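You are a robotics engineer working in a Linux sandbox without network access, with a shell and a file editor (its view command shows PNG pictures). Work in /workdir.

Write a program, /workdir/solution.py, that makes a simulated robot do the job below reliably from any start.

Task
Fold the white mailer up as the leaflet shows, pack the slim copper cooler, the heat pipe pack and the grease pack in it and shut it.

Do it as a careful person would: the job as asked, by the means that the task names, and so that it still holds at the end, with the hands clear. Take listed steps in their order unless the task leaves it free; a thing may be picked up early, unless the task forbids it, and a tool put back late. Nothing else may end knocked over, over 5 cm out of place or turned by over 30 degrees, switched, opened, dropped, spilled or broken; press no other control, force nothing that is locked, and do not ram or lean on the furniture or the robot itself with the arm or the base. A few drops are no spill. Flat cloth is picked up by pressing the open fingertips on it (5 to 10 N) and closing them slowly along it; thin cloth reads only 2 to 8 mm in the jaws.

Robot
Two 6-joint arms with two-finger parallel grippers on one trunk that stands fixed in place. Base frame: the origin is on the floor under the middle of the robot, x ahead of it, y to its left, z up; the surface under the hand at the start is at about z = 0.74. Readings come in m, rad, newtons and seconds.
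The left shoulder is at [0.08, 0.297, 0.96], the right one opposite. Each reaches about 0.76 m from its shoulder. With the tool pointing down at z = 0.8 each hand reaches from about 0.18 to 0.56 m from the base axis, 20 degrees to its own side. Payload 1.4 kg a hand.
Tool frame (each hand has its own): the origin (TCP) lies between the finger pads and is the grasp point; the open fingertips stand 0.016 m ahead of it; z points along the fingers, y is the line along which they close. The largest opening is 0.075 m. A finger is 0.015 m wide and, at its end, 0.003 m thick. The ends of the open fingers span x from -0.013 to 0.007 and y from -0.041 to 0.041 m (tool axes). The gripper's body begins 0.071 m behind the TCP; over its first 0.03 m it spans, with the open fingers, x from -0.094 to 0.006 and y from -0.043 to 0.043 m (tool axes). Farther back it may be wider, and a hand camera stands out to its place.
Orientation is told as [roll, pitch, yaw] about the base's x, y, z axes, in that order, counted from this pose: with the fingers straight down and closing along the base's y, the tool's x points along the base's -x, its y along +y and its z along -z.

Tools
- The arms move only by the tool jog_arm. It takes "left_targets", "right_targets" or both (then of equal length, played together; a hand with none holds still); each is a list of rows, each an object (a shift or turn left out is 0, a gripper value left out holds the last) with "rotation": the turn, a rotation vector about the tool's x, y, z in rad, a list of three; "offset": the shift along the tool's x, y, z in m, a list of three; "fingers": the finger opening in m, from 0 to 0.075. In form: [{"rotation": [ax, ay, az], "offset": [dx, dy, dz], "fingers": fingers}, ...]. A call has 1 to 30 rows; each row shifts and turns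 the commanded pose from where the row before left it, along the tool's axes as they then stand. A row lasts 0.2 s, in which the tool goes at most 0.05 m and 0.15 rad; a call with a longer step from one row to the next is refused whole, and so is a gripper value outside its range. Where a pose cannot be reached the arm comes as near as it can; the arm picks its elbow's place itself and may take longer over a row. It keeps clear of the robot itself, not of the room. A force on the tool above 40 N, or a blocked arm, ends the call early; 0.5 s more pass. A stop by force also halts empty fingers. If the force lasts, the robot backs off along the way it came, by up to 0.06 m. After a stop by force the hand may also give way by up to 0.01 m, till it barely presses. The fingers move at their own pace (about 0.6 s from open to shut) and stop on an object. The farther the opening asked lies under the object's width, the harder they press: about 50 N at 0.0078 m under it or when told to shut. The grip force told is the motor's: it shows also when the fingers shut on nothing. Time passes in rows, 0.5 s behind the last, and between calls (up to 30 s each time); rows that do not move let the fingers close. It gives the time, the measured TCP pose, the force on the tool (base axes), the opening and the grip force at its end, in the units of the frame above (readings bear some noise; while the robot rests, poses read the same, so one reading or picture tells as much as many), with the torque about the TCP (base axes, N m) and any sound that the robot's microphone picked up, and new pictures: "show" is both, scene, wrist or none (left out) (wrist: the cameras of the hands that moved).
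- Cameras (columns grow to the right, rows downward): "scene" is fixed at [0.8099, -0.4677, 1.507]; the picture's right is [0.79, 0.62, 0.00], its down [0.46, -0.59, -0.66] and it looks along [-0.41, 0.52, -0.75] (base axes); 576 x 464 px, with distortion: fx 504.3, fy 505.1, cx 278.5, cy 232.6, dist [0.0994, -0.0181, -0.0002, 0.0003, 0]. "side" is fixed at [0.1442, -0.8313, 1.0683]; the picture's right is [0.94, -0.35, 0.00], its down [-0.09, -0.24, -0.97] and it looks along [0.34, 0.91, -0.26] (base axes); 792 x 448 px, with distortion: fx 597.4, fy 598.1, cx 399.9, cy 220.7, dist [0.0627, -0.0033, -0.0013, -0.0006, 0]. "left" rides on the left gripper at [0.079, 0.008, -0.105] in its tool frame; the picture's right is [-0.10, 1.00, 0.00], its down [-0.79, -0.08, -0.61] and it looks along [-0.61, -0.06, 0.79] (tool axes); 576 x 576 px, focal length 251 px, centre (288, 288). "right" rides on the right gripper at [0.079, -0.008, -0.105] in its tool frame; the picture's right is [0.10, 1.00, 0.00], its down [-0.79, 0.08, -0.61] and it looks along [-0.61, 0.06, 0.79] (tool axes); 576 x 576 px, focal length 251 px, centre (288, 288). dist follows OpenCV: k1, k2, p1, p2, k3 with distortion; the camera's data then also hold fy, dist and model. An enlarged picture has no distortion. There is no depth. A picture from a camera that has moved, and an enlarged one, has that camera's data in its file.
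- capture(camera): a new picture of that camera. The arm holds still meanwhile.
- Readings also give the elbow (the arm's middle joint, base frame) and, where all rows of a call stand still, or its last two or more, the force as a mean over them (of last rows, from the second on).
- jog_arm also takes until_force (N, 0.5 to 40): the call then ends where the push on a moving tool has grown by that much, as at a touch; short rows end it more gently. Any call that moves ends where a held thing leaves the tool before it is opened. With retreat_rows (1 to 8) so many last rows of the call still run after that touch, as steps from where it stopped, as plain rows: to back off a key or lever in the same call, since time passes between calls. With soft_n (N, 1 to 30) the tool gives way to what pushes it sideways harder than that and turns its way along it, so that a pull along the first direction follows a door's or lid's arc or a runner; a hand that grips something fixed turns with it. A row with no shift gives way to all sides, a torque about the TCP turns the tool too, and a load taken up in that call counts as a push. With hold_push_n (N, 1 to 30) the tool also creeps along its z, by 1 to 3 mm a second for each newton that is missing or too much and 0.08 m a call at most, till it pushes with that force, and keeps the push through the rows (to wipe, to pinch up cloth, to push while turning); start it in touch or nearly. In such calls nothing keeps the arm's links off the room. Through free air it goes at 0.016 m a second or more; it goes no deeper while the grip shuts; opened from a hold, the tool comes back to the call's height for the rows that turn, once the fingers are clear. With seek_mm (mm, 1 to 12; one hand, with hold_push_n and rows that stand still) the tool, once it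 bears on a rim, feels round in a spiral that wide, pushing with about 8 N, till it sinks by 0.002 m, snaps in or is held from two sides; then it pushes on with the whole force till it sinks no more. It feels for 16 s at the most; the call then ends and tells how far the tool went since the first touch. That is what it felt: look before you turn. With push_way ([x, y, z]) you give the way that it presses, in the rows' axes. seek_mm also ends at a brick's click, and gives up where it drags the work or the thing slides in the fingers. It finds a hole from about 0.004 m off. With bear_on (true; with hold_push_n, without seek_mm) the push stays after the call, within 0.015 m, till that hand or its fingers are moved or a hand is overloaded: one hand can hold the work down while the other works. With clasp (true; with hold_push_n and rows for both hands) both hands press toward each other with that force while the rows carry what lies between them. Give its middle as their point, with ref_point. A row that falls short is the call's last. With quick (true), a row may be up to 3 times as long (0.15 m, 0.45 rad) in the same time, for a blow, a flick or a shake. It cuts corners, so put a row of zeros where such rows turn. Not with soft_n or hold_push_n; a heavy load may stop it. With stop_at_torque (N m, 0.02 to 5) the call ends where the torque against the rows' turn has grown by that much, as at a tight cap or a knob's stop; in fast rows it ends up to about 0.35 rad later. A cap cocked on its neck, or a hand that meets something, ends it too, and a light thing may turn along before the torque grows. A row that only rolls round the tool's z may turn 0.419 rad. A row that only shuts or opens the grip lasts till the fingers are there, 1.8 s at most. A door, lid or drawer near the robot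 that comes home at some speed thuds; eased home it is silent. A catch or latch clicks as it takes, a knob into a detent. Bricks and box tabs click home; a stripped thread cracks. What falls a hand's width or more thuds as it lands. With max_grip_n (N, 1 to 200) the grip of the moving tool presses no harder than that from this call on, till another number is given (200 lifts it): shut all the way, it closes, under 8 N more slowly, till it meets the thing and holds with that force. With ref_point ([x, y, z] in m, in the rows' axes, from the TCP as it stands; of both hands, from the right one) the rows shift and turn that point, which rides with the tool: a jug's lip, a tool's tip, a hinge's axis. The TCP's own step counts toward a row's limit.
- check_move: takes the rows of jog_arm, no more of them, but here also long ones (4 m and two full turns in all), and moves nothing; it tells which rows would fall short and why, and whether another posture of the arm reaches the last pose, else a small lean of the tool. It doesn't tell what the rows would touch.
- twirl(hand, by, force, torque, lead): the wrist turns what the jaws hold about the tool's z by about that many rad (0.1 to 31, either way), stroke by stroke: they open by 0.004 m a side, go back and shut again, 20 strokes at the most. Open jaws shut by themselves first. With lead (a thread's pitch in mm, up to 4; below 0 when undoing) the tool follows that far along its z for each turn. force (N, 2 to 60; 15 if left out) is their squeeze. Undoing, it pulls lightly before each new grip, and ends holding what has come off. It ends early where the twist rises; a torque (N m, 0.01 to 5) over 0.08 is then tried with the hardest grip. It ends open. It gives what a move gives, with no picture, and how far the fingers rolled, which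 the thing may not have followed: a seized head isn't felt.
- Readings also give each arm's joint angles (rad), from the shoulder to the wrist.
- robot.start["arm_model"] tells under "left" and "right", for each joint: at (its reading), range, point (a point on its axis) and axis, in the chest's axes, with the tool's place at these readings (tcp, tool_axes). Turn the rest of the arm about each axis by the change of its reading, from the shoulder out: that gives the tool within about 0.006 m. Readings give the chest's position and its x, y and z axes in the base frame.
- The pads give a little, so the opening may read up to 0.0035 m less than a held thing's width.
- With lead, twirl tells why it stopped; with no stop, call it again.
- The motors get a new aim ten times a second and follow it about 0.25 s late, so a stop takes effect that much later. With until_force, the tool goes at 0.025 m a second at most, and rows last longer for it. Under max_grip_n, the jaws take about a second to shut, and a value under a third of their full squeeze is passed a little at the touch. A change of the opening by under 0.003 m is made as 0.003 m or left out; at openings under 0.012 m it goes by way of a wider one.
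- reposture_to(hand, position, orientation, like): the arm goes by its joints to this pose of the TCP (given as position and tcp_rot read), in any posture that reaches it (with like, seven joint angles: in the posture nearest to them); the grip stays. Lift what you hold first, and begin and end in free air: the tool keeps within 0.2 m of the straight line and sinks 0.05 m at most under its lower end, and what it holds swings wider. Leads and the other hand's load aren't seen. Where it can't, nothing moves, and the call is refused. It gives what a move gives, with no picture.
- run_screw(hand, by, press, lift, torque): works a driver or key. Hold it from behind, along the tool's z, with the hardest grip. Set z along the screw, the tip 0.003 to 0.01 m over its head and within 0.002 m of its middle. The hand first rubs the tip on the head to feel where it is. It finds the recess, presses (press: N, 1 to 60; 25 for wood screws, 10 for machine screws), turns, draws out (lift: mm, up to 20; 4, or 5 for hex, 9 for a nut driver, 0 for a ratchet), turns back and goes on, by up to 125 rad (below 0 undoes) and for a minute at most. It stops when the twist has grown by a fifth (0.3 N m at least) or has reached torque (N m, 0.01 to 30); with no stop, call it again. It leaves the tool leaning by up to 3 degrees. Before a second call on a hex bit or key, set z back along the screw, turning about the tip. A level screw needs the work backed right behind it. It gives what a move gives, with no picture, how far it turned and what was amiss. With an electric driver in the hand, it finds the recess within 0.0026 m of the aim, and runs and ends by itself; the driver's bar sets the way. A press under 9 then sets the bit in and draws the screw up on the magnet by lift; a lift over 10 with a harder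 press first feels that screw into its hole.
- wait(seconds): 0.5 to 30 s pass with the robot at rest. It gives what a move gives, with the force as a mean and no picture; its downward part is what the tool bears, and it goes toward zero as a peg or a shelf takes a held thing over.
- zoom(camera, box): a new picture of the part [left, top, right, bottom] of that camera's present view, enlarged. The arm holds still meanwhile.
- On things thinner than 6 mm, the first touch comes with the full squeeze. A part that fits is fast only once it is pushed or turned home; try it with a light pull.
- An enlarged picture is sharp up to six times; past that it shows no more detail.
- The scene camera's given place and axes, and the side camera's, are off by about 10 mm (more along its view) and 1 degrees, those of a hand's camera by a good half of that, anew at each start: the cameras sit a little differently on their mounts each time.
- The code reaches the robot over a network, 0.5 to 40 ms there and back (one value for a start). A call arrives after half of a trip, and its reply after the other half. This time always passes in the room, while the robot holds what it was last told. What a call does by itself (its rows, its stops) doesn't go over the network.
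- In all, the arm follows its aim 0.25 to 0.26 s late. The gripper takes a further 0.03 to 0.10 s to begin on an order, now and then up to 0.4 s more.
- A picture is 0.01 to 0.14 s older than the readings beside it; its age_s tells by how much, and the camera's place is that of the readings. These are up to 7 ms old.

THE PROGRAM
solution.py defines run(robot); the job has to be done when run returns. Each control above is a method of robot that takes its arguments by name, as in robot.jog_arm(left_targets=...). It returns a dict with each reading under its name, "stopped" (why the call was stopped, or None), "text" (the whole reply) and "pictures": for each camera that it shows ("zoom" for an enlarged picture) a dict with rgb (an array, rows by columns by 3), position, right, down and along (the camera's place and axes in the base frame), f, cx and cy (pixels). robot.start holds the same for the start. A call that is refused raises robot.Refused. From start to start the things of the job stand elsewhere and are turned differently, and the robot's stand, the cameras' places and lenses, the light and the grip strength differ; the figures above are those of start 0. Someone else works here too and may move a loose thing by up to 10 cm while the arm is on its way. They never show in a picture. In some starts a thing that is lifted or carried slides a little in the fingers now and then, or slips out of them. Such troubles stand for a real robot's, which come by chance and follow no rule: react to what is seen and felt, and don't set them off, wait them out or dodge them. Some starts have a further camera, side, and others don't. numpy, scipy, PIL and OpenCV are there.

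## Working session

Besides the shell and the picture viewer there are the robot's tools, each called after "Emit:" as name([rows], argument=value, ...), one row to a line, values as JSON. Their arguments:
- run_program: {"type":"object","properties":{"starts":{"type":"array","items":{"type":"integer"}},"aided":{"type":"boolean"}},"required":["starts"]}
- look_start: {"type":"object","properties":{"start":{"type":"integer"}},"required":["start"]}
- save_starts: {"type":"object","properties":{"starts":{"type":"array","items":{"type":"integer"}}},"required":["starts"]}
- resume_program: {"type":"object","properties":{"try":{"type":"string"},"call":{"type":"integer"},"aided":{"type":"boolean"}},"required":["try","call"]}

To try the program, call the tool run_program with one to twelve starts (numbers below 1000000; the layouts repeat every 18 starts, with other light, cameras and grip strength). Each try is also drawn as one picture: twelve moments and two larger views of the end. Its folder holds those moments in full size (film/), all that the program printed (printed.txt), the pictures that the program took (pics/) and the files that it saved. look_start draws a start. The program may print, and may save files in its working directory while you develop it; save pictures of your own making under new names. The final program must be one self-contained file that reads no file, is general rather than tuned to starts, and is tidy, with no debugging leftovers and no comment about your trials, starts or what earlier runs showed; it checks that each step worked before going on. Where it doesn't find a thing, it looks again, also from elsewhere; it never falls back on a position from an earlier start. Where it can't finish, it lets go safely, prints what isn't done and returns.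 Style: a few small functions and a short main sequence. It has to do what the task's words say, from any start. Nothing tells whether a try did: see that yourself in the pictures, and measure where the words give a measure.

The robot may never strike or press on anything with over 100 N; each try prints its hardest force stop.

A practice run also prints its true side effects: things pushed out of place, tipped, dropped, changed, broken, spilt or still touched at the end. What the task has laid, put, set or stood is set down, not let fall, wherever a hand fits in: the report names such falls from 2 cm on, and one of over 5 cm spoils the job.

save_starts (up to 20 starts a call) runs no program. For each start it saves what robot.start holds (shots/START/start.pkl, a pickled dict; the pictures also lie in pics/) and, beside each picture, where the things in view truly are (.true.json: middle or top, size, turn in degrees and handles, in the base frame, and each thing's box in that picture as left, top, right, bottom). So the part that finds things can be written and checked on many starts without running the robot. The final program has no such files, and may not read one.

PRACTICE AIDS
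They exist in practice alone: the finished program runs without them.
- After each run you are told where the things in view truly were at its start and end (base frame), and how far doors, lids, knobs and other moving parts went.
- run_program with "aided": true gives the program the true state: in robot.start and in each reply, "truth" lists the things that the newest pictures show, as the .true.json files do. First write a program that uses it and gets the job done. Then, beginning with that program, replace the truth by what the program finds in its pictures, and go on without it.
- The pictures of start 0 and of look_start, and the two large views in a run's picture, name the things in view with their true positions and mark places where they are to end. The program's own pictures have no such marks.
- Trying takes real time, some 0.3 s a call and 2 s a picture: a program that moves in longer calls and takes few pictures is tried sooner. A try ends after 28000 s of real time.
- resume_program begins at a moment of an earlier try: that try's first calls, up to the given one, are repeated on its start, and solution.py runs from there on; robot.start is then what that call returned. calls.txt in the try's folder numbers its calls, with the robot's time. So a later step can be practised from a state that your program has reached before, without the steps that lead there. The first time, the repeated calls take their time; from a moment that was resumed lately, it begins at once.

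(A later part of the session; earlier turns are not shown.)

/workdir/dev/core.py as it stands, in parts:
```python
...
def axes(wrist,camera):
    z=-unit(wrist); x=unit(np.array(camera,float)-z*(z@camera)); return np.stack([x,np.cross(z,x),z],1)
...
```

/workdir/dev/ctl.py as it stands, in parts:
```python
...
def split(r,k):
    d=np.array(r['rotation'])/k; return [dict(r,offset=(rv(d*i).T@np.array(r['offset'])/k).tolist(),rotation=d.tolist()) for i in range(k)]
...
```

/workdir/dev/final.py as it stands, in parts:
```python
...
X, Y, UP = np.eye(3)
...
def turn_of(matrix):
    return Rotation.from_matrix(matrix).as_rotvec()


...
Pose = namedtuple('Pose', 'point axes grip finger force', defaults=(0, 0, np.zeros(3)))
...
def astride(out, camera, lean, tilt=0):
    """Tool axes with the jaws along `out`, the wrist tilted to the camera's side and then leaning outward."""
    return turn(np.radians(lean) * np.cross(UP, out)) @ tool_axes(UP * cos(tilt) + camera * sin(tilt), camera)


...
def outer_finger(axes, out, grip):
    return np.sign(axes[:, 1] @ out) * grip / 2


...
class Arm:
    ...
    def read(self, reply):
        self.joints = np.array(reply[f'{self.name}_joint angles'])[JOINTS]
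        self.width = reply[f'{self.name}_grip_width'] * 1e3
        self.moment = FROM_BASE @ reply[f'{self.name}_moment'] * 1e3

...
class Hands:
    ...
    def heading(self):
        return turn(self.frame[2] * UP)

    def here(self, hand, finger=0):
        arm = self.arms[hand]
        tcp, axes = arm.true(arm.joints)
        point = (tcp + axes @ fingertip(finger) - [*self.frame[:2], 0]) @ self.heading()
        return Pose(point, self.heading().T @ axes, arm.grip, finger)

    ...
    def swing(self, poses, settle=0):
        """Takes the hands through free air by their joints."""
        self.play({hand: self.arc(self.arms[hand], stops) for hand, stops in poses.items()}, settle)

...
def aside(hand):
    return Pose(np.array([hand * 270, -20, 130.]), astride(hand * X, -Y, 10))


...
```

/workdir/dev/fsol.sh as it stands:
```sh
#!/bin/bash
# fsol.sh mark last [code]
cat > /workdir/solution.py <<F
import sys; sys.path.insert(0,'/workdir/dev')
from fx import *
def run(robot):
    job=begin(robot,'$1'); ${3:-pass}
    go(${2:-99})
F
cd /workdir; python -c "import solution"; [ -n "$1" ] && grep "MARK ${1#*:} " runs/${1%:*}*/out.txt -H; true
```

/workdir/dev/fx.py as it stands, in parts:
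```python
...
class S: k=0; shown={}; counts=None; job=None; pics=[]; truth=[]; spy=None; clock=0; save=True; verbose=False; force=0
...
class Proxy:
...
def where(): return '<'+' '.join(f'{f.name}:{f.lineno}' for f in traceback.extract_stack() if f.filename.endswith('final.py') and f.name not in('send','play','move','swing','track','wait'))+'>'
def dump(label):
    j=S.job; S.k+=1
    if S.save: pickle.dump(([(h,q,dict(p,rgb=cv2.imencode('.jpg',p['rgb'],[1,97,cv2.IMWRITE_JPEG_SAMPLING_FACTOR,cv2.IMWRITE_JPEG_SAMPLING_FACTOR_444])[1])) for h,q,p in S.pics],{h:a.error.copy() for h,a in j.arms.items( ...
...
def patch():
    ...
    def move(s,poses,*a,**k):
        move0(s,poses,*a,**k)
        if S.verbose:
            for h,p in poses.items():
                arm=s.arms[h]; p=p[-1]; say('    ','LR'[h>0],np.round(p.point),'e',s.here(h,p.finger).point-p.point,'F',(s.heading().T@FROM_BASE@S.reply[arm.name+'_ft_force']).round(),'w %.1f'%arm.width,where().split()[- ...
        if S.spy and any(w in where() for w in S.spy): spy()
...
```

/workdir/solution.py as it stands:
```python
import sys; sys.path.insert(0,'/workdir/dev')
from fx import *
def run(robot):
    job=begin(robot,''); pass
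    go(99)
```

```bash
cd /workdir/dev; python su.py 096
```

```text
096_start11 t 1315 cmin 84 tint 6153 2028 1064 {'Fl': '57', 'w+': '90', 'w-': '91', 'L': '-40'}
  strokes 8 finds 7 t 284 at [ 0.3 344.3 -1.8] err [-3.7 3.3 0.2] c=117 edge 176.0
  TROUBLE ('the hand is held up',) <shut:1563 work_at:1155 action:1555 tuck_in:1548>
  TROUBLE ('the hand is held up',) <shut:1563 work_at:1155 action:1555 tuck_in:1548>
  n28  off [('w+', '90', '102'), ('w-', '91', '102')]
  n29  off [('L', '92', '83'), ('w+', '90', '103'), ('w-', '91', '104')]
    n27 t=1209 inspect at [4.3 365.7 -1.6] err [-3.7 3.7 0.4] Fl=103/98 L=69/70 c=145
    n28 t=1256 inspect at [4.9 366. -1.5] err [-3.1 4. 0.5] L=62/64 w+=90/102 w-=91/102 c=141
    n29 t=1315 inspect at [4.5 366.3 -1.6] err [-3.5 4.3 0.4] L=92/83 w+=90/103 w-=91/104 c=166
  DONE
  last n29 t=1315 inspect at [4.5 366.3 -1.6] err [-3.5 4.3 0.4] L=92/83 w+=90/103 w-=91/104 c=166
096_start12 t 342 cmin 136 tint {}
  strokes 6 finds 7 t 234 at [ 0. 370.3 0.3] err [-3. 7.3 0.3] c=111 edge 280.0
    n04 t=273 inspect at [-0.8 369.1 1.1] err [-3.8 7.1 0.1] be+=3/3 c=137
    n05 t=308 inspect at [-0.5 368. 2.] err [-3.5 7. -0.] be+=13/12 c=136
    n06 t=342 inspect at [-0.2 369. 2.] err [-3.2 7. -0.] be+=93/94 c=146
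  TROUBLE ('the card would not stay folded',) <fold_back_ear:1243 work_at:1165>
  FAILED fold the left back ear Trouble('the card would not stay folded') ['fold_back_ear:1243', 'work_at:1165']
    n07 t=377 inspect at [-0. 368.2 1.5] err [-3. 7.2 0.5] c=145
    n08 t=411 inspect at [-0.9 366.6 1.6] err [-2.9 7.6 0.6] be-=5/6 c=142
    n09 t=446 inspect at [-1.4 363.9 1.4] err [-2.4 6.9 0.4] c=142
    n10 t=480 inspect at [-1.3 362. 0.1] err [-2.3 7. 0.1] c=143
    n11 t=515 inspect at [-3.5 359.3 0.] err [-2.5 6.3 0.] c=142
  last n11 t=515 inspect at [-3.5 359.3 0.] err [-2.5 6.3 0.] c=142
096_start3 t 1250 cmin 76 tint 5243 1766 1302 {'Fl': '56', 'w+': '92', 'w-': '90', 'L': '-40'}
  strokes 3 finds 7 t 167 at [ -0.8 404.2 -1. ] err [-0.8 2.2 0. ] c=117 edge 324.0
    n10 t=418 inspect at [0.7 405.7 -1.6] err [-0.3 1.7 0.4] c=166
    n11 t=456 inspect at [3.3 406.7 -1.3] err [-0.7 1.7 -0.3] c=161
    n12 t=495 inspect at [6.3 408.7 -0.9] err [-0.7 1.7 0.1] F=12/12 c=163
    n13 t=537 inspect at [7.4 410.4 0.2] err [-0.6 1.4 0.2] F=92/92 fe+=-38/-36 fe-=-38/-37 c=158
    find heat p v8 s=0.60 [291. 578. 168.5] err [-1. 0. 0.5]
    find heat p v1 s=0.58 [284.5 584.5 168.5] err [-7.5 6.5 0.5]
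    find heat p v8 s=0.63 [314.5 526.5 147.] err [-1.5 1.5 0.]
    find heat p v1 s=0.73 [312. 530.5 147.] err [-4. 5.5 0.]
    n27 t=1107 inspect at [5.5 394.2 3.4] err [0.5 2.2 0.4] c=125
  TROUBLE ('the hand is held up',) <shut:1563 work_at:1155 action:1555 tuck_in:1548>
  n31  off [('L', '92', '83')]
    n30 t=1210 inspect at [0.9 391.8 2.6] err [-0.1 2.8 -0.4] Fl=101/99 L=74/76 c=129
    n31 t=1250 inspect at [-0.2 393.5 2.] err [-0.2 2.5 0.] L=92/83 c=144
  DONE
  last n31 t=1250 inspect at [-0.2 393.5 2.] err [-0.2 2.5 0.] L=92/83 c=144
096_start4 t 1147 cmin 68 tint 4736 1728 723 {'Fl': '55', 'w+': '90', 'w-': '89', 'L': '-38'}
  strokes 2 finds 7 t 144 at [ 0.5 366.4 0.1] err [ -0.5 -14.6 0.1] c=122 edge 208.0
    n10 t=390 inspect at [1.7 363.9 -0.3] err [0.7 -14.1 -0.3] c=181
    n11 t=429 inspect at [2.1 359.2 -1.2] err [0.1 -14.8 -0.2] F=4/4 c=180
    n12 t=468 inspect at [4.1 360.7 -0.7] err [0.1 -14.3 0.3] c=183
    n13 t=508 inspect at [5.3 360.8 -0.4] err [-0.7 -14.2 -0.4] c=179
    n14 t=550 inspect at [6.5 366.5 2.7] err [-0.5 -14.5 -0.3] F=88/87 fe+=-21/-20 fe-=-21/-20 c=153
  DONE
  last n32 t=1147 inspect at [-10.3 354.4 1.4] err [0.7 -14.6 0.4] L=92/85 c=158
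096_start7 t 1154 cmin 58 tint 6658 2233 1563 {'Fl': '57', 'w+': '89', 'w-': '91', 'L': '-40'}
  strokes 5 finds 9 t 233 at [ 2.1 360.8 -1.1] err [ 1.1 4.8 -0.1] c=105 edge 176.0
    n12 t=485 inspect at [4.3 354.5 -0.4] err [1.3 3.5 0.6] F=6/6 c=164
    n13 t=524 inspect at [4.9 352.2 -1.] err [0.9 4.2 -0.] F=16/15 c=163
    n14 t=566 inspect at [6.1 354.1 0.3] err [1.1 4.1 0.3] F=92/92 fe+=-37/-36 fe-=-37/-36 c=148
  DONE
  last n30 t=1154 inspect at [-5.2 353.2 2.1] err [2.8 5.2 0.1] L=92/85 c=144
096_start9 t 1226 cmin 72 tint 4877 1928 1069 {'Fl': '56', 'w+': '89', 'w-': '92', 'L': '-39'}
  strokes 7 finds 7 t 260 at [ -0.3 365.1 -0.6] err [2.7 5.1 0.4] c=106 edge 176.0
    n10 t=516 inspect at [-1.2 360.5 -0.8] err [1.8 4.5 0.2] c=180
    n11 t=556 inspect at [-1.1 359.2 -1.] err [1.9 5.2 0.] F=15/15 c=175
    n12 t=599 inspect at [1.2 362. 0.5] err [2.2 5. -0.5] F=91/91 fe+=-34/-34 fe-=-34/-34 c=152
  DONE
  last n28 t=1226 inspect at [-1.3 362.9 -4.6] err [1.7 4.9 0.4] L=92/85 t+=93/84 c=172
```

```bash
cd /workdir/dev; ./fsol.sh "096_start4:4" 5 "S.verbose=True; S.spy=['prise']"; grep -n "prise" -A32 proto*.py 2>/dev/null | head -5; ls
```

```text
runs/096_start4/out.txt:--- MARK 4 call 378 t 351 F 16 cpu 38 (loosen the left side)
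__pycache__
an_cal.py
an_cal2.py
an_cal3.py
blank.py
cal.pkl
cal4.pkl
cal4.py
core.py
ctl.py
devh.py
dv.py
ed.py
ffk.py
final.py
final_half.py
fk.py
fsol.sh
fx.py
geo.py
gshape.py
house.py
items.pkl
items.py
job.py
kin.py
lib0.py
main.py
marks
mont.py
o.sh
old
plan.py
poses.pkl
pre.txt
pre2.txt
rect.py
see.py
show.sh
sm.sh
sol.sh
st.sh
steps.py
stiff.py
su.py
survey0.py
t1.py
t2.py
t3.py
t4.py
t_cal.py
t_cmp.py
t_e.py
t_it.py
t_it2.py
t_loc.py
t_map.py
t_plan.py
t_prep.py
t_scan.py
t_tip.py
top.py
top2.py
```

Emit:
resume_program(try="096_start4", call=378, aided=true)

```text
start 4: the program ran to its end; ended at 474 s after 134 calls; force stops 1, the hardest at 40 N; side effects: none; picture: runs/097_start4/film.png
truly, at the start (base frame, m): white mailer middle [0.359, 0.013, 0.741], turned -90.0 degrees; slim copper cooler middle [0.464, 0.322, 0.748], turned 128.0 degrees; white mailer inside top [0.363, 0.013, 0.743], turned -90.0 degrees; heat pipe pack middle [0.448, -0.297, 0.748], turned -32.0 degrees; grease pack middle [0.633, 0.233, 0.748], turned -173.0 degrees; white mailer right outer wall middle [0.358, -0.115, 0.741], turned to -0.0 degrees (shut 90.0, open 0.0); white mailer right front ear middle [0.269, -0.101, 0.741], turned to -0.0 degrees (shut 90.0, open 0.0); white mailer right wall top middle [0.358, -0.152, 0.741], turned to 0.0 degrees (shut 90.0, open 0.0); white mailer right inner wall middle [0.358, -0.189, 0.741], turned to 0.0 degrees (shut 90.0, open 0.0); white mailer right back ear middle [0.448, -0.103, 0.741], turned to 0.0 degrees (shut 90.0, open 0.0); white mailer front wall middle [0.269, 0.014, 0.741], turned to 0.0 degrees (shut 90.0, open 0.0); white mailer back wall middle [0.45, 0.012, 0.741], turned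 to -0.0 degrees (shut 90.0, open 0.0); white mailer right lid wing middle [0.538, -0.096, 0.741], turned to 0.0 degrees (shut 90.0, open 0.0); white mailer left front ear middle [0.271, 0.129, 0.741], turned to -0.0 degrees (shut 90.0, open 0.0); white mailer lid middle [0.539, 0.011, 0.741], turned to -0.0 degrees (shut 90.0, open 0.0); white mailer left outer wall middle [0.361, 0.14, 0.741], turned to -0.0 degrees (shut 90.0, open 0.0)
truly, at the end (base frame, m): white mailer middle [0.382, -0.004, 0.741], turned -89.0 degrees; slim copper cooler middle [0.464, 0.322, 0.748], turned 128.0 degrees; white mailer inside top [0.386, -0.004, 0.743], turned -89.0 degrees; heat pipe pack middle [0.441, -0.399, 0.748], turned 0.0 degrees; grease pack middle [0.633, 0.233, 0.748], turned -173.0 degrees; white mailer left inner wall middle [0.379, 0.197, 0.748], turned to 10.2 degrees (shut 90.0, open 0.0); white mailer right inner wall middle [0.386, -0.205, 0.748], turned to 10.3 degrees (shut 90.0, open 0.0); white mailer right front ear middle [0.315, -0.118, 0.774], turned to -29.1 degrees (shut 90.0, open 0.0); white mailer right wall top middle [0.385, -0.169, 0.742], turned to 0.1 degrees (shut 90.0, open 0.0); white mailer left wall top middle [0.38, 0.16, 0.742], turned to 0.2 degrees (shut 90.0, open 0.0); white mailer left front ear middle [0.312, 0.106, 0.774], turned to -29.1 degrees (shut 90.0, open 0.0); white mailer right outer wall middle [0.385, -0.132, 0.741], turned to -0.0 degrees (shut 90.0, open 0.0); white mailer left outer wall middle [0.38, 0.123, 0.741], turned to -0.0 degrees (shut 90.0, open 0.0); white mailer left back ear middle [0.47, 0.087, 0.767], turned to 90.9 degrees (shut 90.0, open 0.0); white mailer right back ear middle [0.473,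 -0.092, 0.767], turned to 91.2 degrees (shut 90.0, open 0.0); white mailer front wall middle [0.326, -0.005, 0.775], turned to 89.6 degrees (shut 90.0, open 0.0)
truly, parts that move: white mailer right outer wall turns from 90 (shut) to 0 (open) degrees: -0 at the start, -0 to 0.1 on the way, -0 at the end; white mailer right front ear turns from 90 (shut) to 0 (open) degrees: -0 at the start, -59.4 to 0.1 on the way, -29.1 at the end; white mailer right wall top turns from 90 (shut) to 0 (open) degrees: 0 at the start, -0.2 to 3.1 on the way, 0.1 at the end; white mailer right inner wall turns from 90 (shut) to 0 (open) degrees: 0 at the start, 0 to 29.5 on the way, 10.3 at the end; white mailer right back ear turns from 90 (shut) to 0 (open) degrees: 0 at the start, 0 to 156.4 on the way, 91.2 at the end; white mailer front wall turns from 90 (shut) to 0 (open) degrees: 0 at the start, 0 to 155.4 on the way, 89.6 at the end; white mailer back wall turns from 90 (shut) to 0 (open) degrees: -0 at the start, -0.6 to -0 on the way, 0 at the end; white mailer right lid wing turns from 90 (shut) to 0 (open) degrees: 0 at the start, 0 to 0 on the way, 0 at the end
```

```bash
cd /workdir/dev; grep -n "def prise" -A48 steps.py | cut -c1-220; grep -n "prise(" *.py | grep -v "^final" | cut -c1-220
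```

```text
8:def prise(b,h,name,hinge,out,camera,length,tilt=0,also={},top=34,hold=0):
9-    for attempt in range(4):
10-        if prise1(b,h,name,hinge,out,camera,length,tilt,also,top,hold): return
11-        b.spy()
12:def prise1(b,h,name,hinge,out,camera,length,tilt,also,top,hold):
13-    grip=length-3; shut=length-28; k=outer(hand(out,camera,0,tilt),out,grip); axis=b.frame()[0]@np.cross(UP,out)
14-    at=lambda lean,z,grip=grip:Pose(hinge+out*(length+4)+z*UP+camera*(z<0)*tilt/5,hand(out,camera,lean,tilt),grip,k)
15-    b.swing({h:[at(5,60)],**also}); b.move({h:[at(5,8)]},settle=2)
16-    b.move({h:[at(5,-18)]},8); free=b.arm[h].moment@axis
17-    lean=5; on_table=b.fake or posed(hinge+out*(length+2),b.mailer.place)[1]>b.table.edge
18-    for lean in np.arange(2.8,-3,-0.6) if on_table else []:
19-        b.move({h:[at(lean,-18)]},6)
20-        if (b.arm[h].moment@axis-free)/grip*1e3>7 or b.fake: break
21-    b.move({h:[at(lean,-18,shut)]},max_grip_n=10)
22-    w=length-7 if b.fake else b.arm[h].width; k=-np.sign(k)*w/2
23-    pivot=hinge+7*out if b.fake else b.tip(h,k); pivot[2]=-17; pivot+=camera*tilt/5
24-    roll=[Pose(pivot,hand(out,camera,-a,tilt),shut,k) for a in range(0,top-3,2)]
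25-    b.move({h:roll},6); hold and b.wait(hold); b.spy(); held=b.fake or b.arm[h].width>shut+3
26-    z=(b.tip(h,k)[2] if held and not b.fake else 6)+1; loose=raised(roll[-1],z)
27-    b.move({h:[loose,loose,loose._replace(grip=length),raised(loose,z+3)._replace(grip=length)]},24)
28-    b.move({h:[raised(loose,40)._replace(grip=length,axes=hand(out,camera,-20,tilt)),raised(loose,105)._replace(grip=length,axes=hand(out,camera,0,tilt))]},30,max_grip_n=200)
29-    print('  prise',name,'lean',round(lean,1),'w',round(w,1),held,on_table); b.mailer[name]=12; return held
30-
31-def press_down(b,h,hold,start,height=60):
32-    """Brings the pusher to its start and the other hand onto the base."""
33-    b.swing({h:[raised(start,height)],-h:[raised(hold,height)]})
34-    b.move({h:[raised(start,start.point[2]+8)],-h:[raised(hold,8)]},settle=1)
35-    b.move({h:[start],-h:[raised(hold,0),hold]},8)
36-    return hold._replace(point=b.tip(-h))
37-def overfold(b,h,name,at,stops,hold,view,height=60,away=None):
38-    """at(angle): the pusher's pose behind the panel at that angle."""
39-    hold=press_down(b,h,hold,at(stops[0]),height)
40-    stages=[{h:[at(a) for a in np.linspace(u,v,2+int((v-u)/12))[1:]],-h:[hold]} for u,v in zip(stops,stops[1:])]
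41-    extra=b.track(stages,10)
42-    b.mailer[name]=stops[-1]; b.spy(); b.wait(4)
43-    back=[at(a) for a in np.linspace(stops[-1]-10,95,5)]+[away or at(62)]; back=[p._replace(force=(p.force+extra[h])*max(0,1-i/4)*0.7) for i,p in enumerate(back)]
44-    b.move({h:back},14)
45-    b.mailer[name]=90; b.move({h:[raised(back[-1],110)],-h:[raised(hold,2),raised(hold,height)]})
46-    b.spy()
47-
48-def front_wall(b):
49-    H=np.array([70,-56.5,0])
50-    prise(b,1,'front',H,-Y,X,67.5,also={-1:[aside(-1)]},top=38,hold=4); inspect(b)
51-    front_over(b)
52-def front_over(b):
53-    H=np.array([55,-56.5,0])
54-    def at(a):
55-        lean=np.interp(a,[13,45],[np.interp(b.mailer.place[1],[340,360],[4,15]),np.interp(b.mailer.place[1],[340,360],[22,28])]); R=hand(-Y,X,lean,np.interp(a,[13,100],[18,28]))
56-        u,z=(69.5,4.5) if a<5 else (67.5*cos(a)-15*sin(lean)-np.interp(a,[13,35],[4,7]),max(4.5,1.5+67.5*sin(a)-15*cos(lean))) if a<66 else (52*cos(a+3),1.5+52*sin(a+3))
57-        return Pose(H-u*Y+z*UP,R,75,outer(R,-Y,75),(Y*sin(a)+UP*cos(a))*np.interp(a,[15,40],[0,3.5]))
58-    overfold(b,1,'front',at,[0,15,24,36,50,68,90,110,128,140,150,154],holder(-1,-22,22,22,3,16),H)
59-
60-def front_ear(b,h):
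steps.py:8:def prise(b,h,name,hinge,out,camera,length,tilt=0,also={},top=34,hold=0):
steps.py:50:    prise(b,1,'front',H,-Y,X,67.5,also={-1:[aside(-1)]},top=38,hold=4); inspect(b)
steps.py:69:    prise(b,h,('back ear',h),H,h*X,-Y,52.7,tilt=15,also={-h:[aside(-h)]}); inspect(b)
steps.py:75:    prise(b,h,('inner',h),H,h*X,-Y,66.3,also={-h:[aside(-h)]}); b.spy()
```

```bash
cd /workdir/dev; cut -c1-200 ../runs/097_start4/out.txt | head -120
```

```text
     R [  70. -128.    8.] e [-0.3 -0.2 -0.3] F [ 4. -3.  2.] w 65.0 prise:1188>
  >> e01  | [ -0. 377.   0.] prise:1188>
     R [  70. -128.  -15.] e [ 1.8 -2.9 13.2] F [ 2. -1. 15.] w 65.0 prise:1189>
  >> e02  | [ -0. 377.   0.] prise:1189>
     R [  70. -128.  -15.] e [ 2.  -2.3 13.4] F [ 5. -6. 11.] w 65.0 prise:1193>
  >> e03  | [ -0. 377.   0.] prise:1193>
     R [  70. -128.  -15.] e [ 1.6 -1.6 13.6] F [ 2. -5. 11.] w 54.5 prise:1197>
  >> e04  | [ -0. 376.   0.] prise:1197>
   STOP stopped in row 14 (right hand): the force on the tool passed its limit at 40 N (the readings are from after the stop); the commanded pose is now the m <fold_front_wall:1274 work_at:1155 action
   TROUBLE ('stopped in row 14 (right hand): the force on the tool passed its limit at 40 N (the readings are from after the stop); the commanded pose is now the measured one',) <fold_front_wall:1274 
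     R [ 71. 267.  13.] e [ 1.5 -4.8  3.2] F [-5.  4.  3.] w 73.0 withdraw:831>
     L [-271.  339.  129.] e [-1.6 -0.9  0.1] F [-0. -2.  1.] w 0.0 withdraw:831>
     R [ 70. 291.  87.] e [ 3.9 -0.9 -6.1] F [ 0. -1. -4.] w 73.2 withdraw:834>
     L [-284.  340.  206.] e [-1.4 -1.8 -2.1] F [ 1.  1. -4.] w 0.0 withdraw:834>
 n05 t=388 inspect at [  1.8 365.1  -0.5] err [ -0.2 -13.9   0.5]  c=182
     R [  70. -128.    8.] e [-3.   5.   0.3] F [ 1. -1. -2.] w 64.2 prise:1188>
  >> e06 F=2 | [  2. 379.  -1.] prise:1188>
     R [  70. -128.  -15.] e [ 2.9 -0.8 12.7] F [ 3. -3. 18.] w 64.0 prise:1189>
  >> e07  | [  2. 379.  -1.] prise:1189>
     R [  70. -128.  -15.] e [ 2.6 -0.9 13. ] F [ 5. -5. 16.] w 64.2 prise:1193>
  >> e08  | [  2. 379.  -1.] prise:1193>
     R [  70. -128.  -15.] e [ 2.9 -0.1 13.1] F [ 4. -5. 14.] w 64.2 prise:1193>
  >> e09  | [  2. 379.  -1.] prise:1193>
     R [  70. -128.  -15.] e [ 3.1 -0.5 13. ] F [ 3. -5. 14.] w 64.2 prise:1193>
  >> e10  | [  2. 379.  -1.] prise:1193>
     R [  70. -128.  -15.] e [ 2.6 -0.5 13.1] F [ 4. -7. 14.] w 64.0 prise:1193>
  >> e11  | [  2. 379.  -1.] prise:1193>
     R [  70. -128.  -15.] e [ 2.8  0.6 12.9] F [ 3. -6. 14.] w 59.7 prise:1197>
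  >> e12 F=1 | [  2. 378.  -1.] prise:1197>
     R [ 72. -65. -14.] e [-0.7  1.9 19. ] F [ 3. -6.  9.] w 59.5 prise:1200>
  >> e13 F=35 | [  2. 379.  -1.] prise:1200>
     R [ 72. -65.   9.] e [ 0.6  1.5 -1.3] F [-5.  5. -3.] w 67.4 prise:1204>
  >> e14 F=15 | [  2. 379.  -1.] prise:1204>
     R [ 72. -65. 105.] e [-0.1 -1.1 -2.7] F [-6.  5. -0.] w 67.4 prise:1205>
  >> e15  | [  2. 379.  -1.] prise:1205>
 n16 t=432 inspect at [  2.4 364.8  -1.1] err [  0.4 -14.2  -0.1]  c=178
     R [  55. -126.   12.] e [ 4.5  0.4 -4.5] F [-1. -1. -4.] w 74.5 overfold:1217>
     L [-22.  22.   8.] e [-1.3 -1.4 -1.5] F [-4. -6.  3.] w 0.0 overfold:1217>
     R [  55. -126.    4.] e [ 2.9 -0.6 -3.8] F [1. 1. 9.] w 74.5 overfold:1218>
     L [-22.  22.   2.] e [-3.1 -3.4 -3.6] F [-1.  0. 21.] w 0.0 overfold:1218>
     R [  55. -113.    5.] e [  3.7 -10.4  -3.3] F [-3. -3.  5.] w 74.7 overfold:1220>
     L [-25.  19.  -2.] e [-0.4  0.2  1. ] F [ 0.  4. 17.] w 0.0 overfold:1220>
     R [  55. -108.   15.] e [ 3.6 -4.9 -3.9] F [-5.  0. -3.] w 74.9 overfold:1220>
     L [-25.  19.  -2.] e [0.  0.4 1.1] F [-0.  2. 17.] w 0.0 overfold:1220>
     R [ 55. -98.  28.] e [ 3.9 -5.8 -2.7] F [-4.  0. -4.] w 74.9 overfold:1220>
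     L [-25.  19.  -2.] e [0.5 0.7 1.3] F [-0.  3. 18.] w 0.0 overfold:1220>
     R [ 55. -86.  40.] e [ 1.4 -0.7 -0.3] F [-5. -1. -4.] w 74.9 overfold:1220>
     L [-25.  19.  -2.] e [-0.3  0.9  1.1] F [ 1.  4. 18.] w 0.0 overfold:1220>
     R [ 55. -73.  51.] e [ 5.4  1.6 -3.3] F [ -1.  -4. -10.] w 74.9 overfold:1220>
     L [-25.  19.  -2.] e [1.4 2.2 1.4] F [ 1.  3. 18.] w 0.0 overfold:1220>
     R [ 55. -54.  53.] e [ 5.5 -2.  -2.3] F [  5. -10.   1.] w 74.9 overfold:1220>
     L [-25.  19.  -2.] e [1.2 1.1 1.4] F [-1.  3. 18.] w 0.0 overfold:1220>
     R [ 55. -36.  49.] e [ 4.3  1.4 -0. ] F [ 6. -9.  4.] w 74.7 overfold:1220>
     L [-25.  19.  -2.] e [0.8 1.  0.5] F [-1.  3. 18.] w 0.0 overfold:1220>
     R [ 55. -22.  41.] e [2.7 2.8 0.1] F [ 5. -9.  4.] w 74.7 overfold:1220>
     L [-25.  19.  -2.] e [1.  0.8 0.6] F [-3. -1. 18.] w 0.0 overfold:1220>
     R [ 55. -15.  33.] e [2.1 0.6 1.9] F [  7. -10.   9.] w 74.7 overfold:1220>
     L [-25.  19.  -2.] e [1.  0.8 0.6] F [-1. -1. 20.] w 0.0 overfold:1220>
     R [ 55. -10.  25.] e [ 1.7 -0.6  5.4] F [  9. -12.  15.] w 74.5 overfold:1220>
     L [-25.  19.  -2.] e [ 0.2  0.9 -0.2] F [-1. -2. 21.] w 0.0 overfold:1220>
     R [55. -9. 22.] e [ 1.2 -0.5  5.9] F [ 10. -13.  17.] w 74.5 overfold:1220>
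     L [-25.  19.  -2.] e [ 0.8  0.4 -0.2] F [-1.  1. 21.] w 0.0 overfold:1220>
     R [ 55. -74.  48.] e [ 2.6 -2.6 -4. ] F [-3.  4. -3.] w 74.5 overfold:1223>
     R [ 55. -74. 110.] e [ 3.1 -0.9 -1.9] F [-0.  1. -5.] w 74.5 overfold:1224>
     L [-25.  19.  60.] e [-0.1 -1.6 -2.5] F [-0.  0. -4.] w 0.0 overfold:1224>
     L [-23. 382. 105.] e [-1.8 -0.1 -2.7] F [ 1.  1. -4.] w 0.0 rise:814>
 n17 t=474 inspect at [  4.3 367.7   1. ] err [  0.3 -14.3  -0. ] F=90/90 fe+=-29/-29 fe-=-29/-29 c=158
--- MARK 5 call 512 t 474 F 24 cpu 12 (fold the front wall)
DONE
```

```bash
cd /workdir/dev; python - <<'E'
s=open('fx.py').read()
s=s.replace("'w %.1f'%arm.width,where().split()[-1])","'w %.1f'%arm.width,'M',(s.heading().T@arm.moment).round(-1),'rot',np.degrees(turn_of(s.here(h).axes@p.axes.T)),where().split()[-1])")
open('fx.py','w').write(s)
E
./fsol.sh "096_start12:1" 2 "S.verbose=True; S.spy=['prise']; import fx; fx.spy.__defaults__=(np.array([-115,76,10]),60,None)"
```

```text
runs/096_start12/out.txt:--- MARK 1 call 357 t 342 F 21 cpu 36 (fold the right back ear)
```

Emit:
resume_program(try="096_start12", call=357, aided=true)

```text
start 12: the program ran to its end; ended at 521 s after 190 calls; force stops 0; side effects: none; picture: runs/098_start12/film.png
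truly, at the start (base frame, m): white mailer middle [0.473, -0.092, 0.741], turned 5.0 degrees; slim copper cooler middle [0.35, 0.232, 0.748], turned 120.0 degrees; white mailer inside top [0.473, -0.088, 0.743], turned 5.0 degrees; heat pipe pack middle [0.487, -0.336, 0.748], turned 19.0 degrees; grease pack middle [0.586, 0.291, 0.748], turned -166.0 degrees; white mailer left wall top middle [0.309, -0.106, 0.741], turned to -0.0 degrees (shut 90.0, open 0.0); white mailer left outer wall middle [0.346, -0.103, 0.741], turned to -0.0 degrees (shut 90.0, open 0.0); white mailer left inner wall middle [0.272, -0.109, 0.741], turned to -0.0 degrees (shut 90.0, open 0.0); white mailer left lid wing middle [0.352, 0.078, 0.741], turned to 0.0 degrees (shut 90.0, open 0.0); white mailer left front ear middle [0.366, -0.19, 0.741], turned to -0.0 degrees (shut 90.0, open 0.0); white mailer left back ear middle [0.351, -0.013, 0.741], turned to 0.0 degrees (shut 90.0, open 0.0); white mailer lid middle [0.459, 0.087, 0.741], turned to -0.0 degrees (shut 90.0, open 0.0); white mailer tuck flap middle [0.452, 0.172, 0.741], turned to -0.0 degrees (shut 90.0, open 0.0); white mailer front wall middle [0.48, -0.182, 0.741], turned to 0.0 degrees (shut 90.0, open 0.0); white mailer back wall middle [0.466, -0.002, 0.741], turned to -0.0 degrees (shut 90.0, open 0.0); white mailer right lid wing middle [0.565, 0.095, 0.741], turned to 0.0 degrees (shut 90.0, open 0.0)
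truly, at the end (base frame, m): white mailer middle [0.357, 0.0, 0.742], turned -93.0 degrees; slim copper cooler middle [0.423, 0.396, 0.748], turned 180.0 degrees; white mailer inside top [0.361, 0.0, 0.743], turned -93.0 degrees; heat pipe pack middle [0.487, -0.336, 0.748], turned 19.0 degrees; grease pack middle [0.586, 0.291, 0.748], turned -166.0 degrees; white mailer right inner wall middle [0.347, -0.201, 0.742], turned to 0.0 degrees (shut 90.0, open 0.0); white mailer left inner wall middle [0.367, 0.202, 0.742], turned to 0.1 degrees (shut 90.0, open 0.0); white mailer right wall top middle [0.349, -0.165, 0.742], turned to -0.0 degrees (shut 90.0, open 0.0); white mailer left wall top middle [0.365, 0.165, 0.742], turned to -0.1 degrees (shut 90.0, open 0.0); white mailer right outer wall middle [0.351, -0.127, 0.742], turned to 0.0 degrees (shut 90.0, open 0.0); white mailer left outer wall middle [0.363, 0.128, 0.742], turned to 0.0 degrees (shut 90.0, open 0.0); white mailer left front ear middle [0.273, 0.119, 0.742], turned to 0.1 degrees (shut 90.0, open 0.0); white mailer right front ear middle [0.262, -0.11, 0.742], turned to 0.0 degrees (shut 90.0, open 0.0); white mailer right back ear middle [0.441, -0.093, 0.767], turned to 92.6 degrees (shut 90.0, open 0.0); white mailer left back ear middle [0.451, 0.111, 0.742], turned to 0.0 degrees (shut 90.0, open 0.0); white mailer front wall middle [0.267, 0.005, 0.742], turned to 0.0 degrees (shut 90.0, open 0.0)
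truly, parts that move: white mailer left wall top turns from 90 (shut) to 0 (open) degrees: -0 at the start, -0.1 to -0 on the way, -0.1 at the end; white mailer left outer wall turns from 90 (shut) to 0 (open) degrees: -0 at the start, -0 to -0 on the way, 0 at the end; white mailer left inner wall turns from 90 (shut) to 0 (open) degrees: -0 at the start, -0 to 0.1 on the way, 0.1 at the end; white mailer left lid wing turns from 90 (shut) to 0 (open) degrees: 0 at the start, 0 to 0 on the way, 0 at the end; white mailer left front ear turns from 90 (shut) to 0 (open) degrees: -0 at the start, -0 to 0.1 on the way, 0.1 at the end; white mailer left back ear turns from 90 (shut) to 0 (open) degrees: 0 at the start, 0 to 0.1 on the way, 0 at the end; white mailer lid turns from 90 (shut) to 0 (open) degrees: -0 at the start, -0 to -0 on the way, 0 at the end; white mailer tuck flap turns from 90 (shut) to 0 (open) degrees: -0 at the start, -0 to -0 on the way, -0 at the end
```

```bash
cd /workdir/dev; cut -c1-200 ../runs/098_start12/out.txt | grep -v overfold | sed 's/  */ /g' | head -70
```

```text
 L [-147. 76. 8.] e [-1.6 -1.7 -0.4] F [-2. -4. 0.] w 49.8 M [ 70. -90. -30.] rot [-0.3 0.2 0.1] prise:1188>
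 >> e01 | [ 3. 362. 2.] prise:1188>
 L [-147. 73. -18.] e [-2.8 -1.1 18.8] F [-1. -1. 16.] w 49.8 M [-180. 390. -30.] rot [-0.2 0.5 0.1] prise:1189>
 >> e02 | [ 3. 362. 2.] prise:1189>
 L [-147. 73. -18.] e [-3.1 -0.8 18.7] F [-6. -8. 14.] w 49.8 M [100. -0. -60.] rot [-0.1 -0. 0.1] prise:1193>
 >> e03 | [ 3. 362. 2.] prise:1193>
 L [-147. 73. -18.] e [-1.2 0.8 19. ] F [-6. -6. 13.] w 39.1 M [ 130. -410. -110.] rot [-0. -0.1 0.1] prise:1197>
 >> e04 | [ 2. 361. 1.] prise:1197>
 L [-104. 71. -17.] e [ 3.5 5.3 19.3] F [-7. -7. 9.] w 25.0 M [ 20. -220. -70.] rot [ 1.9 -0.1 -0.6] prise:1200>
 >> e05 | [ 1. 361. 1.] prise:1200>
 L [-104. 71. 10.] e [-5.3 0. 1.7] F [ 2. 3. -3.] w 53.2 M [ 30. 40. -60.] rot [ 1. 2.1 -0.4] prise:1204>
 >> e06 | [ 2. 360. 1.] prise:1204>
 L [-104. 71. 105.] e [-5.3 -2.1 -2.4] F [ 5. 8. -0.] w 53.2 M [-40. 130. 100.] rot [-0.2 0.9 0. ] prise:1205>
 >> e07 | [ 2. 360. 1.] prise:1205>
 n08 t=376 inspect at [ -0.7 367.1 1.3] err [-2.7 7.1 0.3] c=144
 L [-147. 76. 8.] e [0.7 2.2 0.4] F [-5. -5. 2.] w 49.9 M [ 80. -70. -60.] rot [ 0.3 -0. 0. ] prise:1188>
 >> e09 | [ 2. 360. 1.] prise:1188>
 L [-147. 73. -18.] e [-3.3 -2.4 19.4] F [-1. -1. 16.] w 49.9 M [-180. 370. -30.] rot [-0.3 0.4 0.1] prise:1189>
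 >> e10 | [ 2. 360. 1.] prise:1189>
 L [-147. 73. -18.] e [-3.3 -3. 19.2] F [-6. -9. 13.] w 49.9 M [ 110. -140. -90.] rot [-0.4 0. 0. ] prise:1193>
 >> e11 | [ 2. 360. 1.] prise:1193>
 L [-147. 73. -18.] e [-0.6 -2.2 18.7] F [-5. -7. 13.] w 40.4 M [ 110. -380. -60.] rot [-0.2 -0.2 0.1] prise:1197>
 >> e12 | [ 1. 360. 0.] prise:1197>
 L [-102. 68. -17.] e [ 3.2 4.9 18.8] F [-7. -7. 9.] w 26.0 M [ 10. -230. -60.] rot [ 2.1 -0.1 -1. ] prise:1200>
 >> e13 | [ -0. 360. 0.] prise:1200>
 L [-102. 68. 10.] e [-6.2 -1.6 0.6] F [ 1. 3. -3.] w 53.1 M [ 60. 100. -90.] rot [ 0.9 2.1 -0.4] prise:1204>
 >> e14 | [ 2. 360. 0.] prise:1204>
 L [-102. 68. 105.] e [-4.9 -4.3 -3.1] F [ 4. 7. -0.] w 53.1 M [-40. 180. 80.] rot [-0.2 0.7 -0.1] prise:1205>
 >> e15 | [ 2. 360. 0.] prise:1205>
 n16 t=412 inspect at [ -1.5 366.4 0.9] err [-3.5 6.4 0.9] c=142
 L [-147. 76. 8.] e [-2.2 -4.3 -2.6] F [-4. -7. 2.] w 49.9 M [120. -90. -70.] rot [-0.5 0.1 0.2] prise:1188>
 >> e17 | [ 2. 360. 0.] prise:1188>
 L [-147. 73. -18.] e [-2.1 -0.1 19.2] F [ 1. 1. 17.] w 49.9 M [-170. 480. -20.] rot [-0.2 0.1 0.2] prise:1189>
 >> e18 | [ 2. 360. 0.] prise:1189>
 L [-147. 73. -18.] e [-1.9 -0.2 19.2] F [-6. -8. 13.] w 49.9 M [ 90. -10. -80.] rot [ 0.2 -0.1 0.1] prise:1193>
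 >> e19 | [ 2. 360. 0.] prise:1193>
 L [-147. 73. -18.] e [-0.8 0.7 19.3] F [-5. -6. 14.] w 39.1 M [ 160. -260. -30.] rot [ 0.3 -0.1 0.3] prise:1197>
 >> e20 | [ -0. 359. 0.] prise:1197>
 L [-103. 71. -17.] e [ 3.7 5.4 19. ] F [-6. -8. 9.] w 25.0 M [ 30. -240. -50.] rot [ 2. -0.5 -0.7] prise:1200>
 >> e21 | [ -1. 359. 0.] prise:1200>
 L [-103. 71. 10.] e [-5.5 0.2 1.3] F [ 1. 1. -3.] w 53.1 M [110. 60. -60.] rot [ 1.1 1.6 -0.4] prise:1204>
 >> e22 | [ 1. 359. 0.] prise:1204>
 L [-103. 71. 105.] e [-4.7 -3.2 -2.5] F [ 4. 7. -0.] w 53.1 M [-70. 110. 100.] rot [-0. 0.7 -0.1] prise:1205>
 >> e23 | [ 1. 359. 0.] prise:1205>
 n24 t=448 inspect at [ -1.7 365.8 0.2] err [-2.7 6.8 0.2] c=144
 L [-147. 76. 8.] e [-0.7 -0.7 -2.6] F [-4. -7. 1.] w 49.9 M [ 50. -170. 70.] rot [-0.1 0.2 -0.4] prise:1188>
 >> e25 | [ 1. 359. 0.] prise:1188>
 L [-147. 73. -18.] e [-2.5 -1.9 19.2] F [-1. 1. 17.] w 49.9 M [-160. 450. -60.] rot [-0.3 0.6 -0.1] prise:1189>
 >> e26 | [ 1. 359. 0.] prise:1189>
 L [-147. 73. -18.] e [-2.3 -2.4 19.3] F [-5. -8. 15.] w 49.9 M [100. 50. -30.] rot [ 0.2 -0.1 -0.1] prise:1193>
 >> e27 | [ 1. 359. 0.] prise:1193>
 L [-147. 73. -18.] e [-3.5 1.7 20.1] F [-3. -5. 13.] w 31.5 M [ 80. -200. -40.] rot [0.6 0.4 0.4] prise:1197>
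 >> e28 | [ -0. 357. -3.] prise:1197>
 L [-110. 72. -17.] e [ 1.9 4. 20.3] F [-5. -7. 9.] w 24.0 M [ -0. -230. -60.] rot [ 1.9 0.3 -0.8] prise:1200>
 >> e29 | [ -1. 357. -3.] prise:1200>
 L [-110. 72. 10.] e [-6.7 2.2 3.5] F [ 1. 1. -3.] w 53.1 M [120. 60. -70.] rot [ 1.5 2.1 -0.3] prise:1204>
 >> e30 | [ 1. 357. -2.] prise:1204>
 L [-110. 72. 105.] e [-6.6 -2.8 -2.7] F [ 4. 7. -0.] w 53.2 M [-70. 180. 100.] rot [-0.3 0.7 -0.1] prise:1205>
 >> e31 | [ 2. 356. -2.] prise:1205>
 n32 t=484 inspect at [ -1.6 362.9 -1.8] err [-3.6 6.9 0.2] c=142
 L [-147. 76. 8.] e [-2.4 -3.5 -4.1] F [-3. -7. 3.] w 49.9 M [ 70. -160. -30.] rot [-0.6 0.3 0.1] prise:1188>
 >> e33 | [ 2. 356. -2.] prise:1188>
 L [-147. 73. -18.] e [-3.2 -1.2 19.1] F [ 0. 2. 17.] w 49.9 M [-170. 510. 10.] rot [-0. 0.6 0.2] prise:1189>
 >> e34 | [ 2. 356. -2.] prise:1189>
 L [-147. 73. -18.] e [-3. -1.9 19.2] F [ -5. -10. 13.] w 49.9 M [ 70. -80. -70.] rot [ 0.1 -0. 0.1] prise:1193>
 >> e35 | [ 2. 356. -2.] prise:1193>
 L [-147. 73. -18.] e [-1.6 -1. 19. ] F [-3. -7. 12.] w 39.8 M [ 100. -310. -60.] rot [ 0.1 -0.2 0.3] prise:1197>
 >> e36 | [ -0. 356. -3.] prise:1197>
 L [-104. 69. -17.] e [ 4. 5.2 19.4] F [-6. -8. 8.] w 26.4 M [ 40. -240. -70.] rot [ 2.5 -0.5 -1.1] prise:1200>
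 >> e37 | [ -1. 357. -3.] prise:1200>
```

```bash
cd /workdir/dev; cat > ex1.py <<'E'
from fx import *
SITES=[(1,np.array([90,76,0]),X,-Y,52.7,15),(-1,np.array([-90,76,0]),-X,-Y,52.7,15),(1,168.2*X,X,-Y,66.3,0),(-1,-168.2*X,-X,-Y,66.3,0),(1,np.array([70,-56.5,0]),-Y,X,67.5,0)]
def sweep_(job,hand,hinge,out,camera,width,tilt,depth=18):
    def over_edge(lean, z, grip=width - 3):
        axes = astride(out, camera, lean, tilt)
        point = hinge + (width + 4) * out + z * UP + (z < 0) * tilt / 5 * camera
        return Pose(point, axes, grip, outer_finger(axes, out, width - 3))
    arm, crease, lean = job.arms[hand], job.heading() @ np.cross(UP, out), 10
    job.swing({hand: [over_edge(lean, 60)], -hand: [aside(-hand)]})
    job.move({hand: [over_edge(lean, 8)]}, settle=2)
    job.move({hand: [over_edge(lean, -depth)]}, 5)
    R=[]; k=over_edge(0,0).finger
    for lean in np.arange(9,-5,-.7):
        job.move({hand: [over_edge(lean, -depth)]}, 6)
        o,i=job.here(hand,k).point,job.here(hand,-k).point
        R.append((lean,np.degrees(np.arcsin((i-o)[2]/(width-3))),o[2],i[2],arm.moment@crease,S.reply[arm.name+'_ft_force'][2],(o-hinge)@out-width))
    job.move({hand: [over_edge(5, 0),over_edge(5,60)]})
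    return np.array(R)
def experiment(job):
    pickle.dump([sweep_(job,*s) for s in SITES],open('sw.pkl','wb'))
E
./fsol.sh "096_start12:0" -1 "import ex1; ex1.experiment(job)"; grep "MARK 0" ../runs/096*/out.txt
```

```text
runs/096_start12/out.txt:--- MARK 0 call 262 t 234 F 17 cpu 28 (bring the blank within reach)
../runs/096_start11/out.txt:--- MARK 0 call 300 t 284 F 23 cpu 31 (bring the blank within reach)
../runs/096_start12/out.txt:--- MARK 0 call 262 t 234 F 17 cpu 28 (bring the blank within reach)
../runs/096_start3/out.txt:--- MARK 0 call 205 t 167 F 15 cpu 23 (bring the blank within reach)
../runs/096_start4/out.txt:--- MARK 0 call 186 t 144 F 15 cpu 22 (bring the blank within reach)
../runs/096_start7/out.txt:--- MARK 0 call 281 t 233 F 17 cpu 29 (bring the blank within reach)
../runs/096_start9/out.txt:--- MARK 0 call 281 t 260 F 23 cpu 31 (bring the blank within reach)
```

Emit:
resume_program(try="096_start12", call=262)

```text
start 12: the program ran to its end; ended at 375 s after 260 calls; force stops 0; side effects: none; picture: runs/099_start12/film.png
truly, at the start (base frame, m): white mailer middle [0.473, -0.092, 0.741], turned 5.0 degrees; slim copper cooler middle [0.35, 0.232, 0.748], turned 120.0 degrees; white mailer inside top [0.473, -0.088, 0.743], turned 5.0 degrees; heat pipe pack middle [0.487, -0.336, 0.748], turned 19.0 degrees; grease pack middle [0.586, 0.291, 0.748], turned -166.0 degrees; white mailer left wall top middle [0.309, -0.106, 0.741], turned to -0.0 degrees (shut 90.0, open 0.0); white mailer left outer wall middle [0.346, -0.103, 0.741], turned to -0.0 degrees (shut 90.0, open 0.0); white mailer left inner wall middle [0.272, -0.109, 0.741], turned to -0.0 degrees (shut 90.0, open 0.0); white mailer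 left lid wing middle [0.352, 0.078, 0.741], turned to 0.0 degrees (shut 90.0, open 0.0); white mailer left front ear middle [0.366, -0.19, 0.741], turned to -0.0 degrees (shut 90.0, open 0.0); white mailer left back ear middle [0.351, -0.013, 0.741], turned to 0.0 degrees (shut 90.0, open 0.0); white mailer lid middle [0.459, 0.087, 0.741], turned to -0.0 degrees (shut 90.0, open 0.0); white mailer tuck flap middle [0.452, 0.172, 0.741], turned to -0.0 degrees (shut 90.0, open 0.0); white mailer front wall middle [0.48, -0.182, 0.741], turned to 0.0 degrees (shut 90.0, open 0.0); white mailer back wall middle [0.466, -0.002, 0.741], turned to -0.0 degrees (shut 90.0, open 0.0); white mailer right lid wing middle [0.565, 0.095, 0.741], turned to 0.0 degrees (shut 90.0, open 0.0)
truly, at the end (base frame, m): white mailer middle [0.363, -0.003, 0.742], turned -90.0 degrees; slim copper cooler middle [0.423, 0.396, 0.748], turned 180.0 degrees; white mailer inside top [0.367, -0.003, 0.743], turned -90.0 degrees; heat pipe pack middle [0.487, -0.336, 0.748], turned 19.0 degrees; grease pack middle [0.586, 0.291, 0.748], turned -166.0 degrees; white mailer right front ear middle [0.274, -0.118, 0.742], turned to 0.0 degrees (shut 90.0, open 0.0); white mailer front wall middle [0.273, -0.003, 0.741], turned to -0.0 degrees (shut 90.0, open 0.0); white mailer right outer wall middle [0.363, -0.131, 0.742], turned to 0.0 degrees (shut 90.0, open 0.0); white mailer right wall top middle [0.363, -0.168, 0.742], turned to -0.2 degrees (shut 90.0, open 0.0); white mailer left inner wall middle [0.363, 0.199, 0.742], turned to 0.1 degrees (shut 90.0, open 0.0); white mailer right inner wall middle [0.363, -0.205, 0.742], turned to 0.2 degrees (shut 90.0, open 0.0); white mailer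 left wall top middle [0.363, 0.162, 0.742], turned to -0.2 degrees (shut 90.0, open 0.0); white mailer left front ear middle [0.274, 0.112, 0.742], turned to 0.1 degrees (shut 90.0, open 0.0); white mailer left outer wall middle [0.363, 0.124, 0.742], turned to 0.0 degrees (shut 90.0, open 0.0); white mailer right back ear middle [0.452, -0.118, 0.742], turned to 0.0 degrees (shut 90.0, open 0.0); white mailer back wall middle [0.453, -0.003, 0.742], turned to -0.0 degrees (shut 90.0, open 0.0)
truly, parts that move: white mailer left wall top turns from 90 (shut) to 0 (open) degrees: -0 at the start, -0.2 to -0 on the way, -0.2 at the end; white mailer left outer wall turns from 90 (shut) to 0 (open) degrees: -0 at the start, -0 to -0 on the way, 0 at the end; white mailer left inner wall turns from 90 (shut) to 0 (open) degrees: -0 at the start, -0 to 0.2 on the way, 0.1 at the end; white mailer left lid wing turns from 90 (shut) to 0 (open) degrees: 0 at the start, 0 to 0 on the way, 0 at the end; white mailer left front ear turns from 90 (shut) to 0 (open) degrees: -0 at the start, -0 to 0.1 on the way, 0.1 at the end; white mailer left back ear turns from 90 (shut) to 0 (open) degrees: 0 at the start, 0 to 0 on the way, 0 at the end; white mailer lid turns from 90 (shut) to 0 (open) degrees: -0 at the start, -0 to -0 on the way, 0 at the end; white mailer tuck flap turns from 90 (shut) to 0 (open) degrees: -0 at the start, -0 to -0 on the way, -0 at the end
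```

```bash
cd /workdir/dev; ./fsol.sh "096_start4:0" -1 "import ex1; ex1.experiment(job)"
```

```text
runs/096_start4/out.txt:--- MARK 0 call 186 t 144 F 15 cpu 22 (bring the blank within reach)
```

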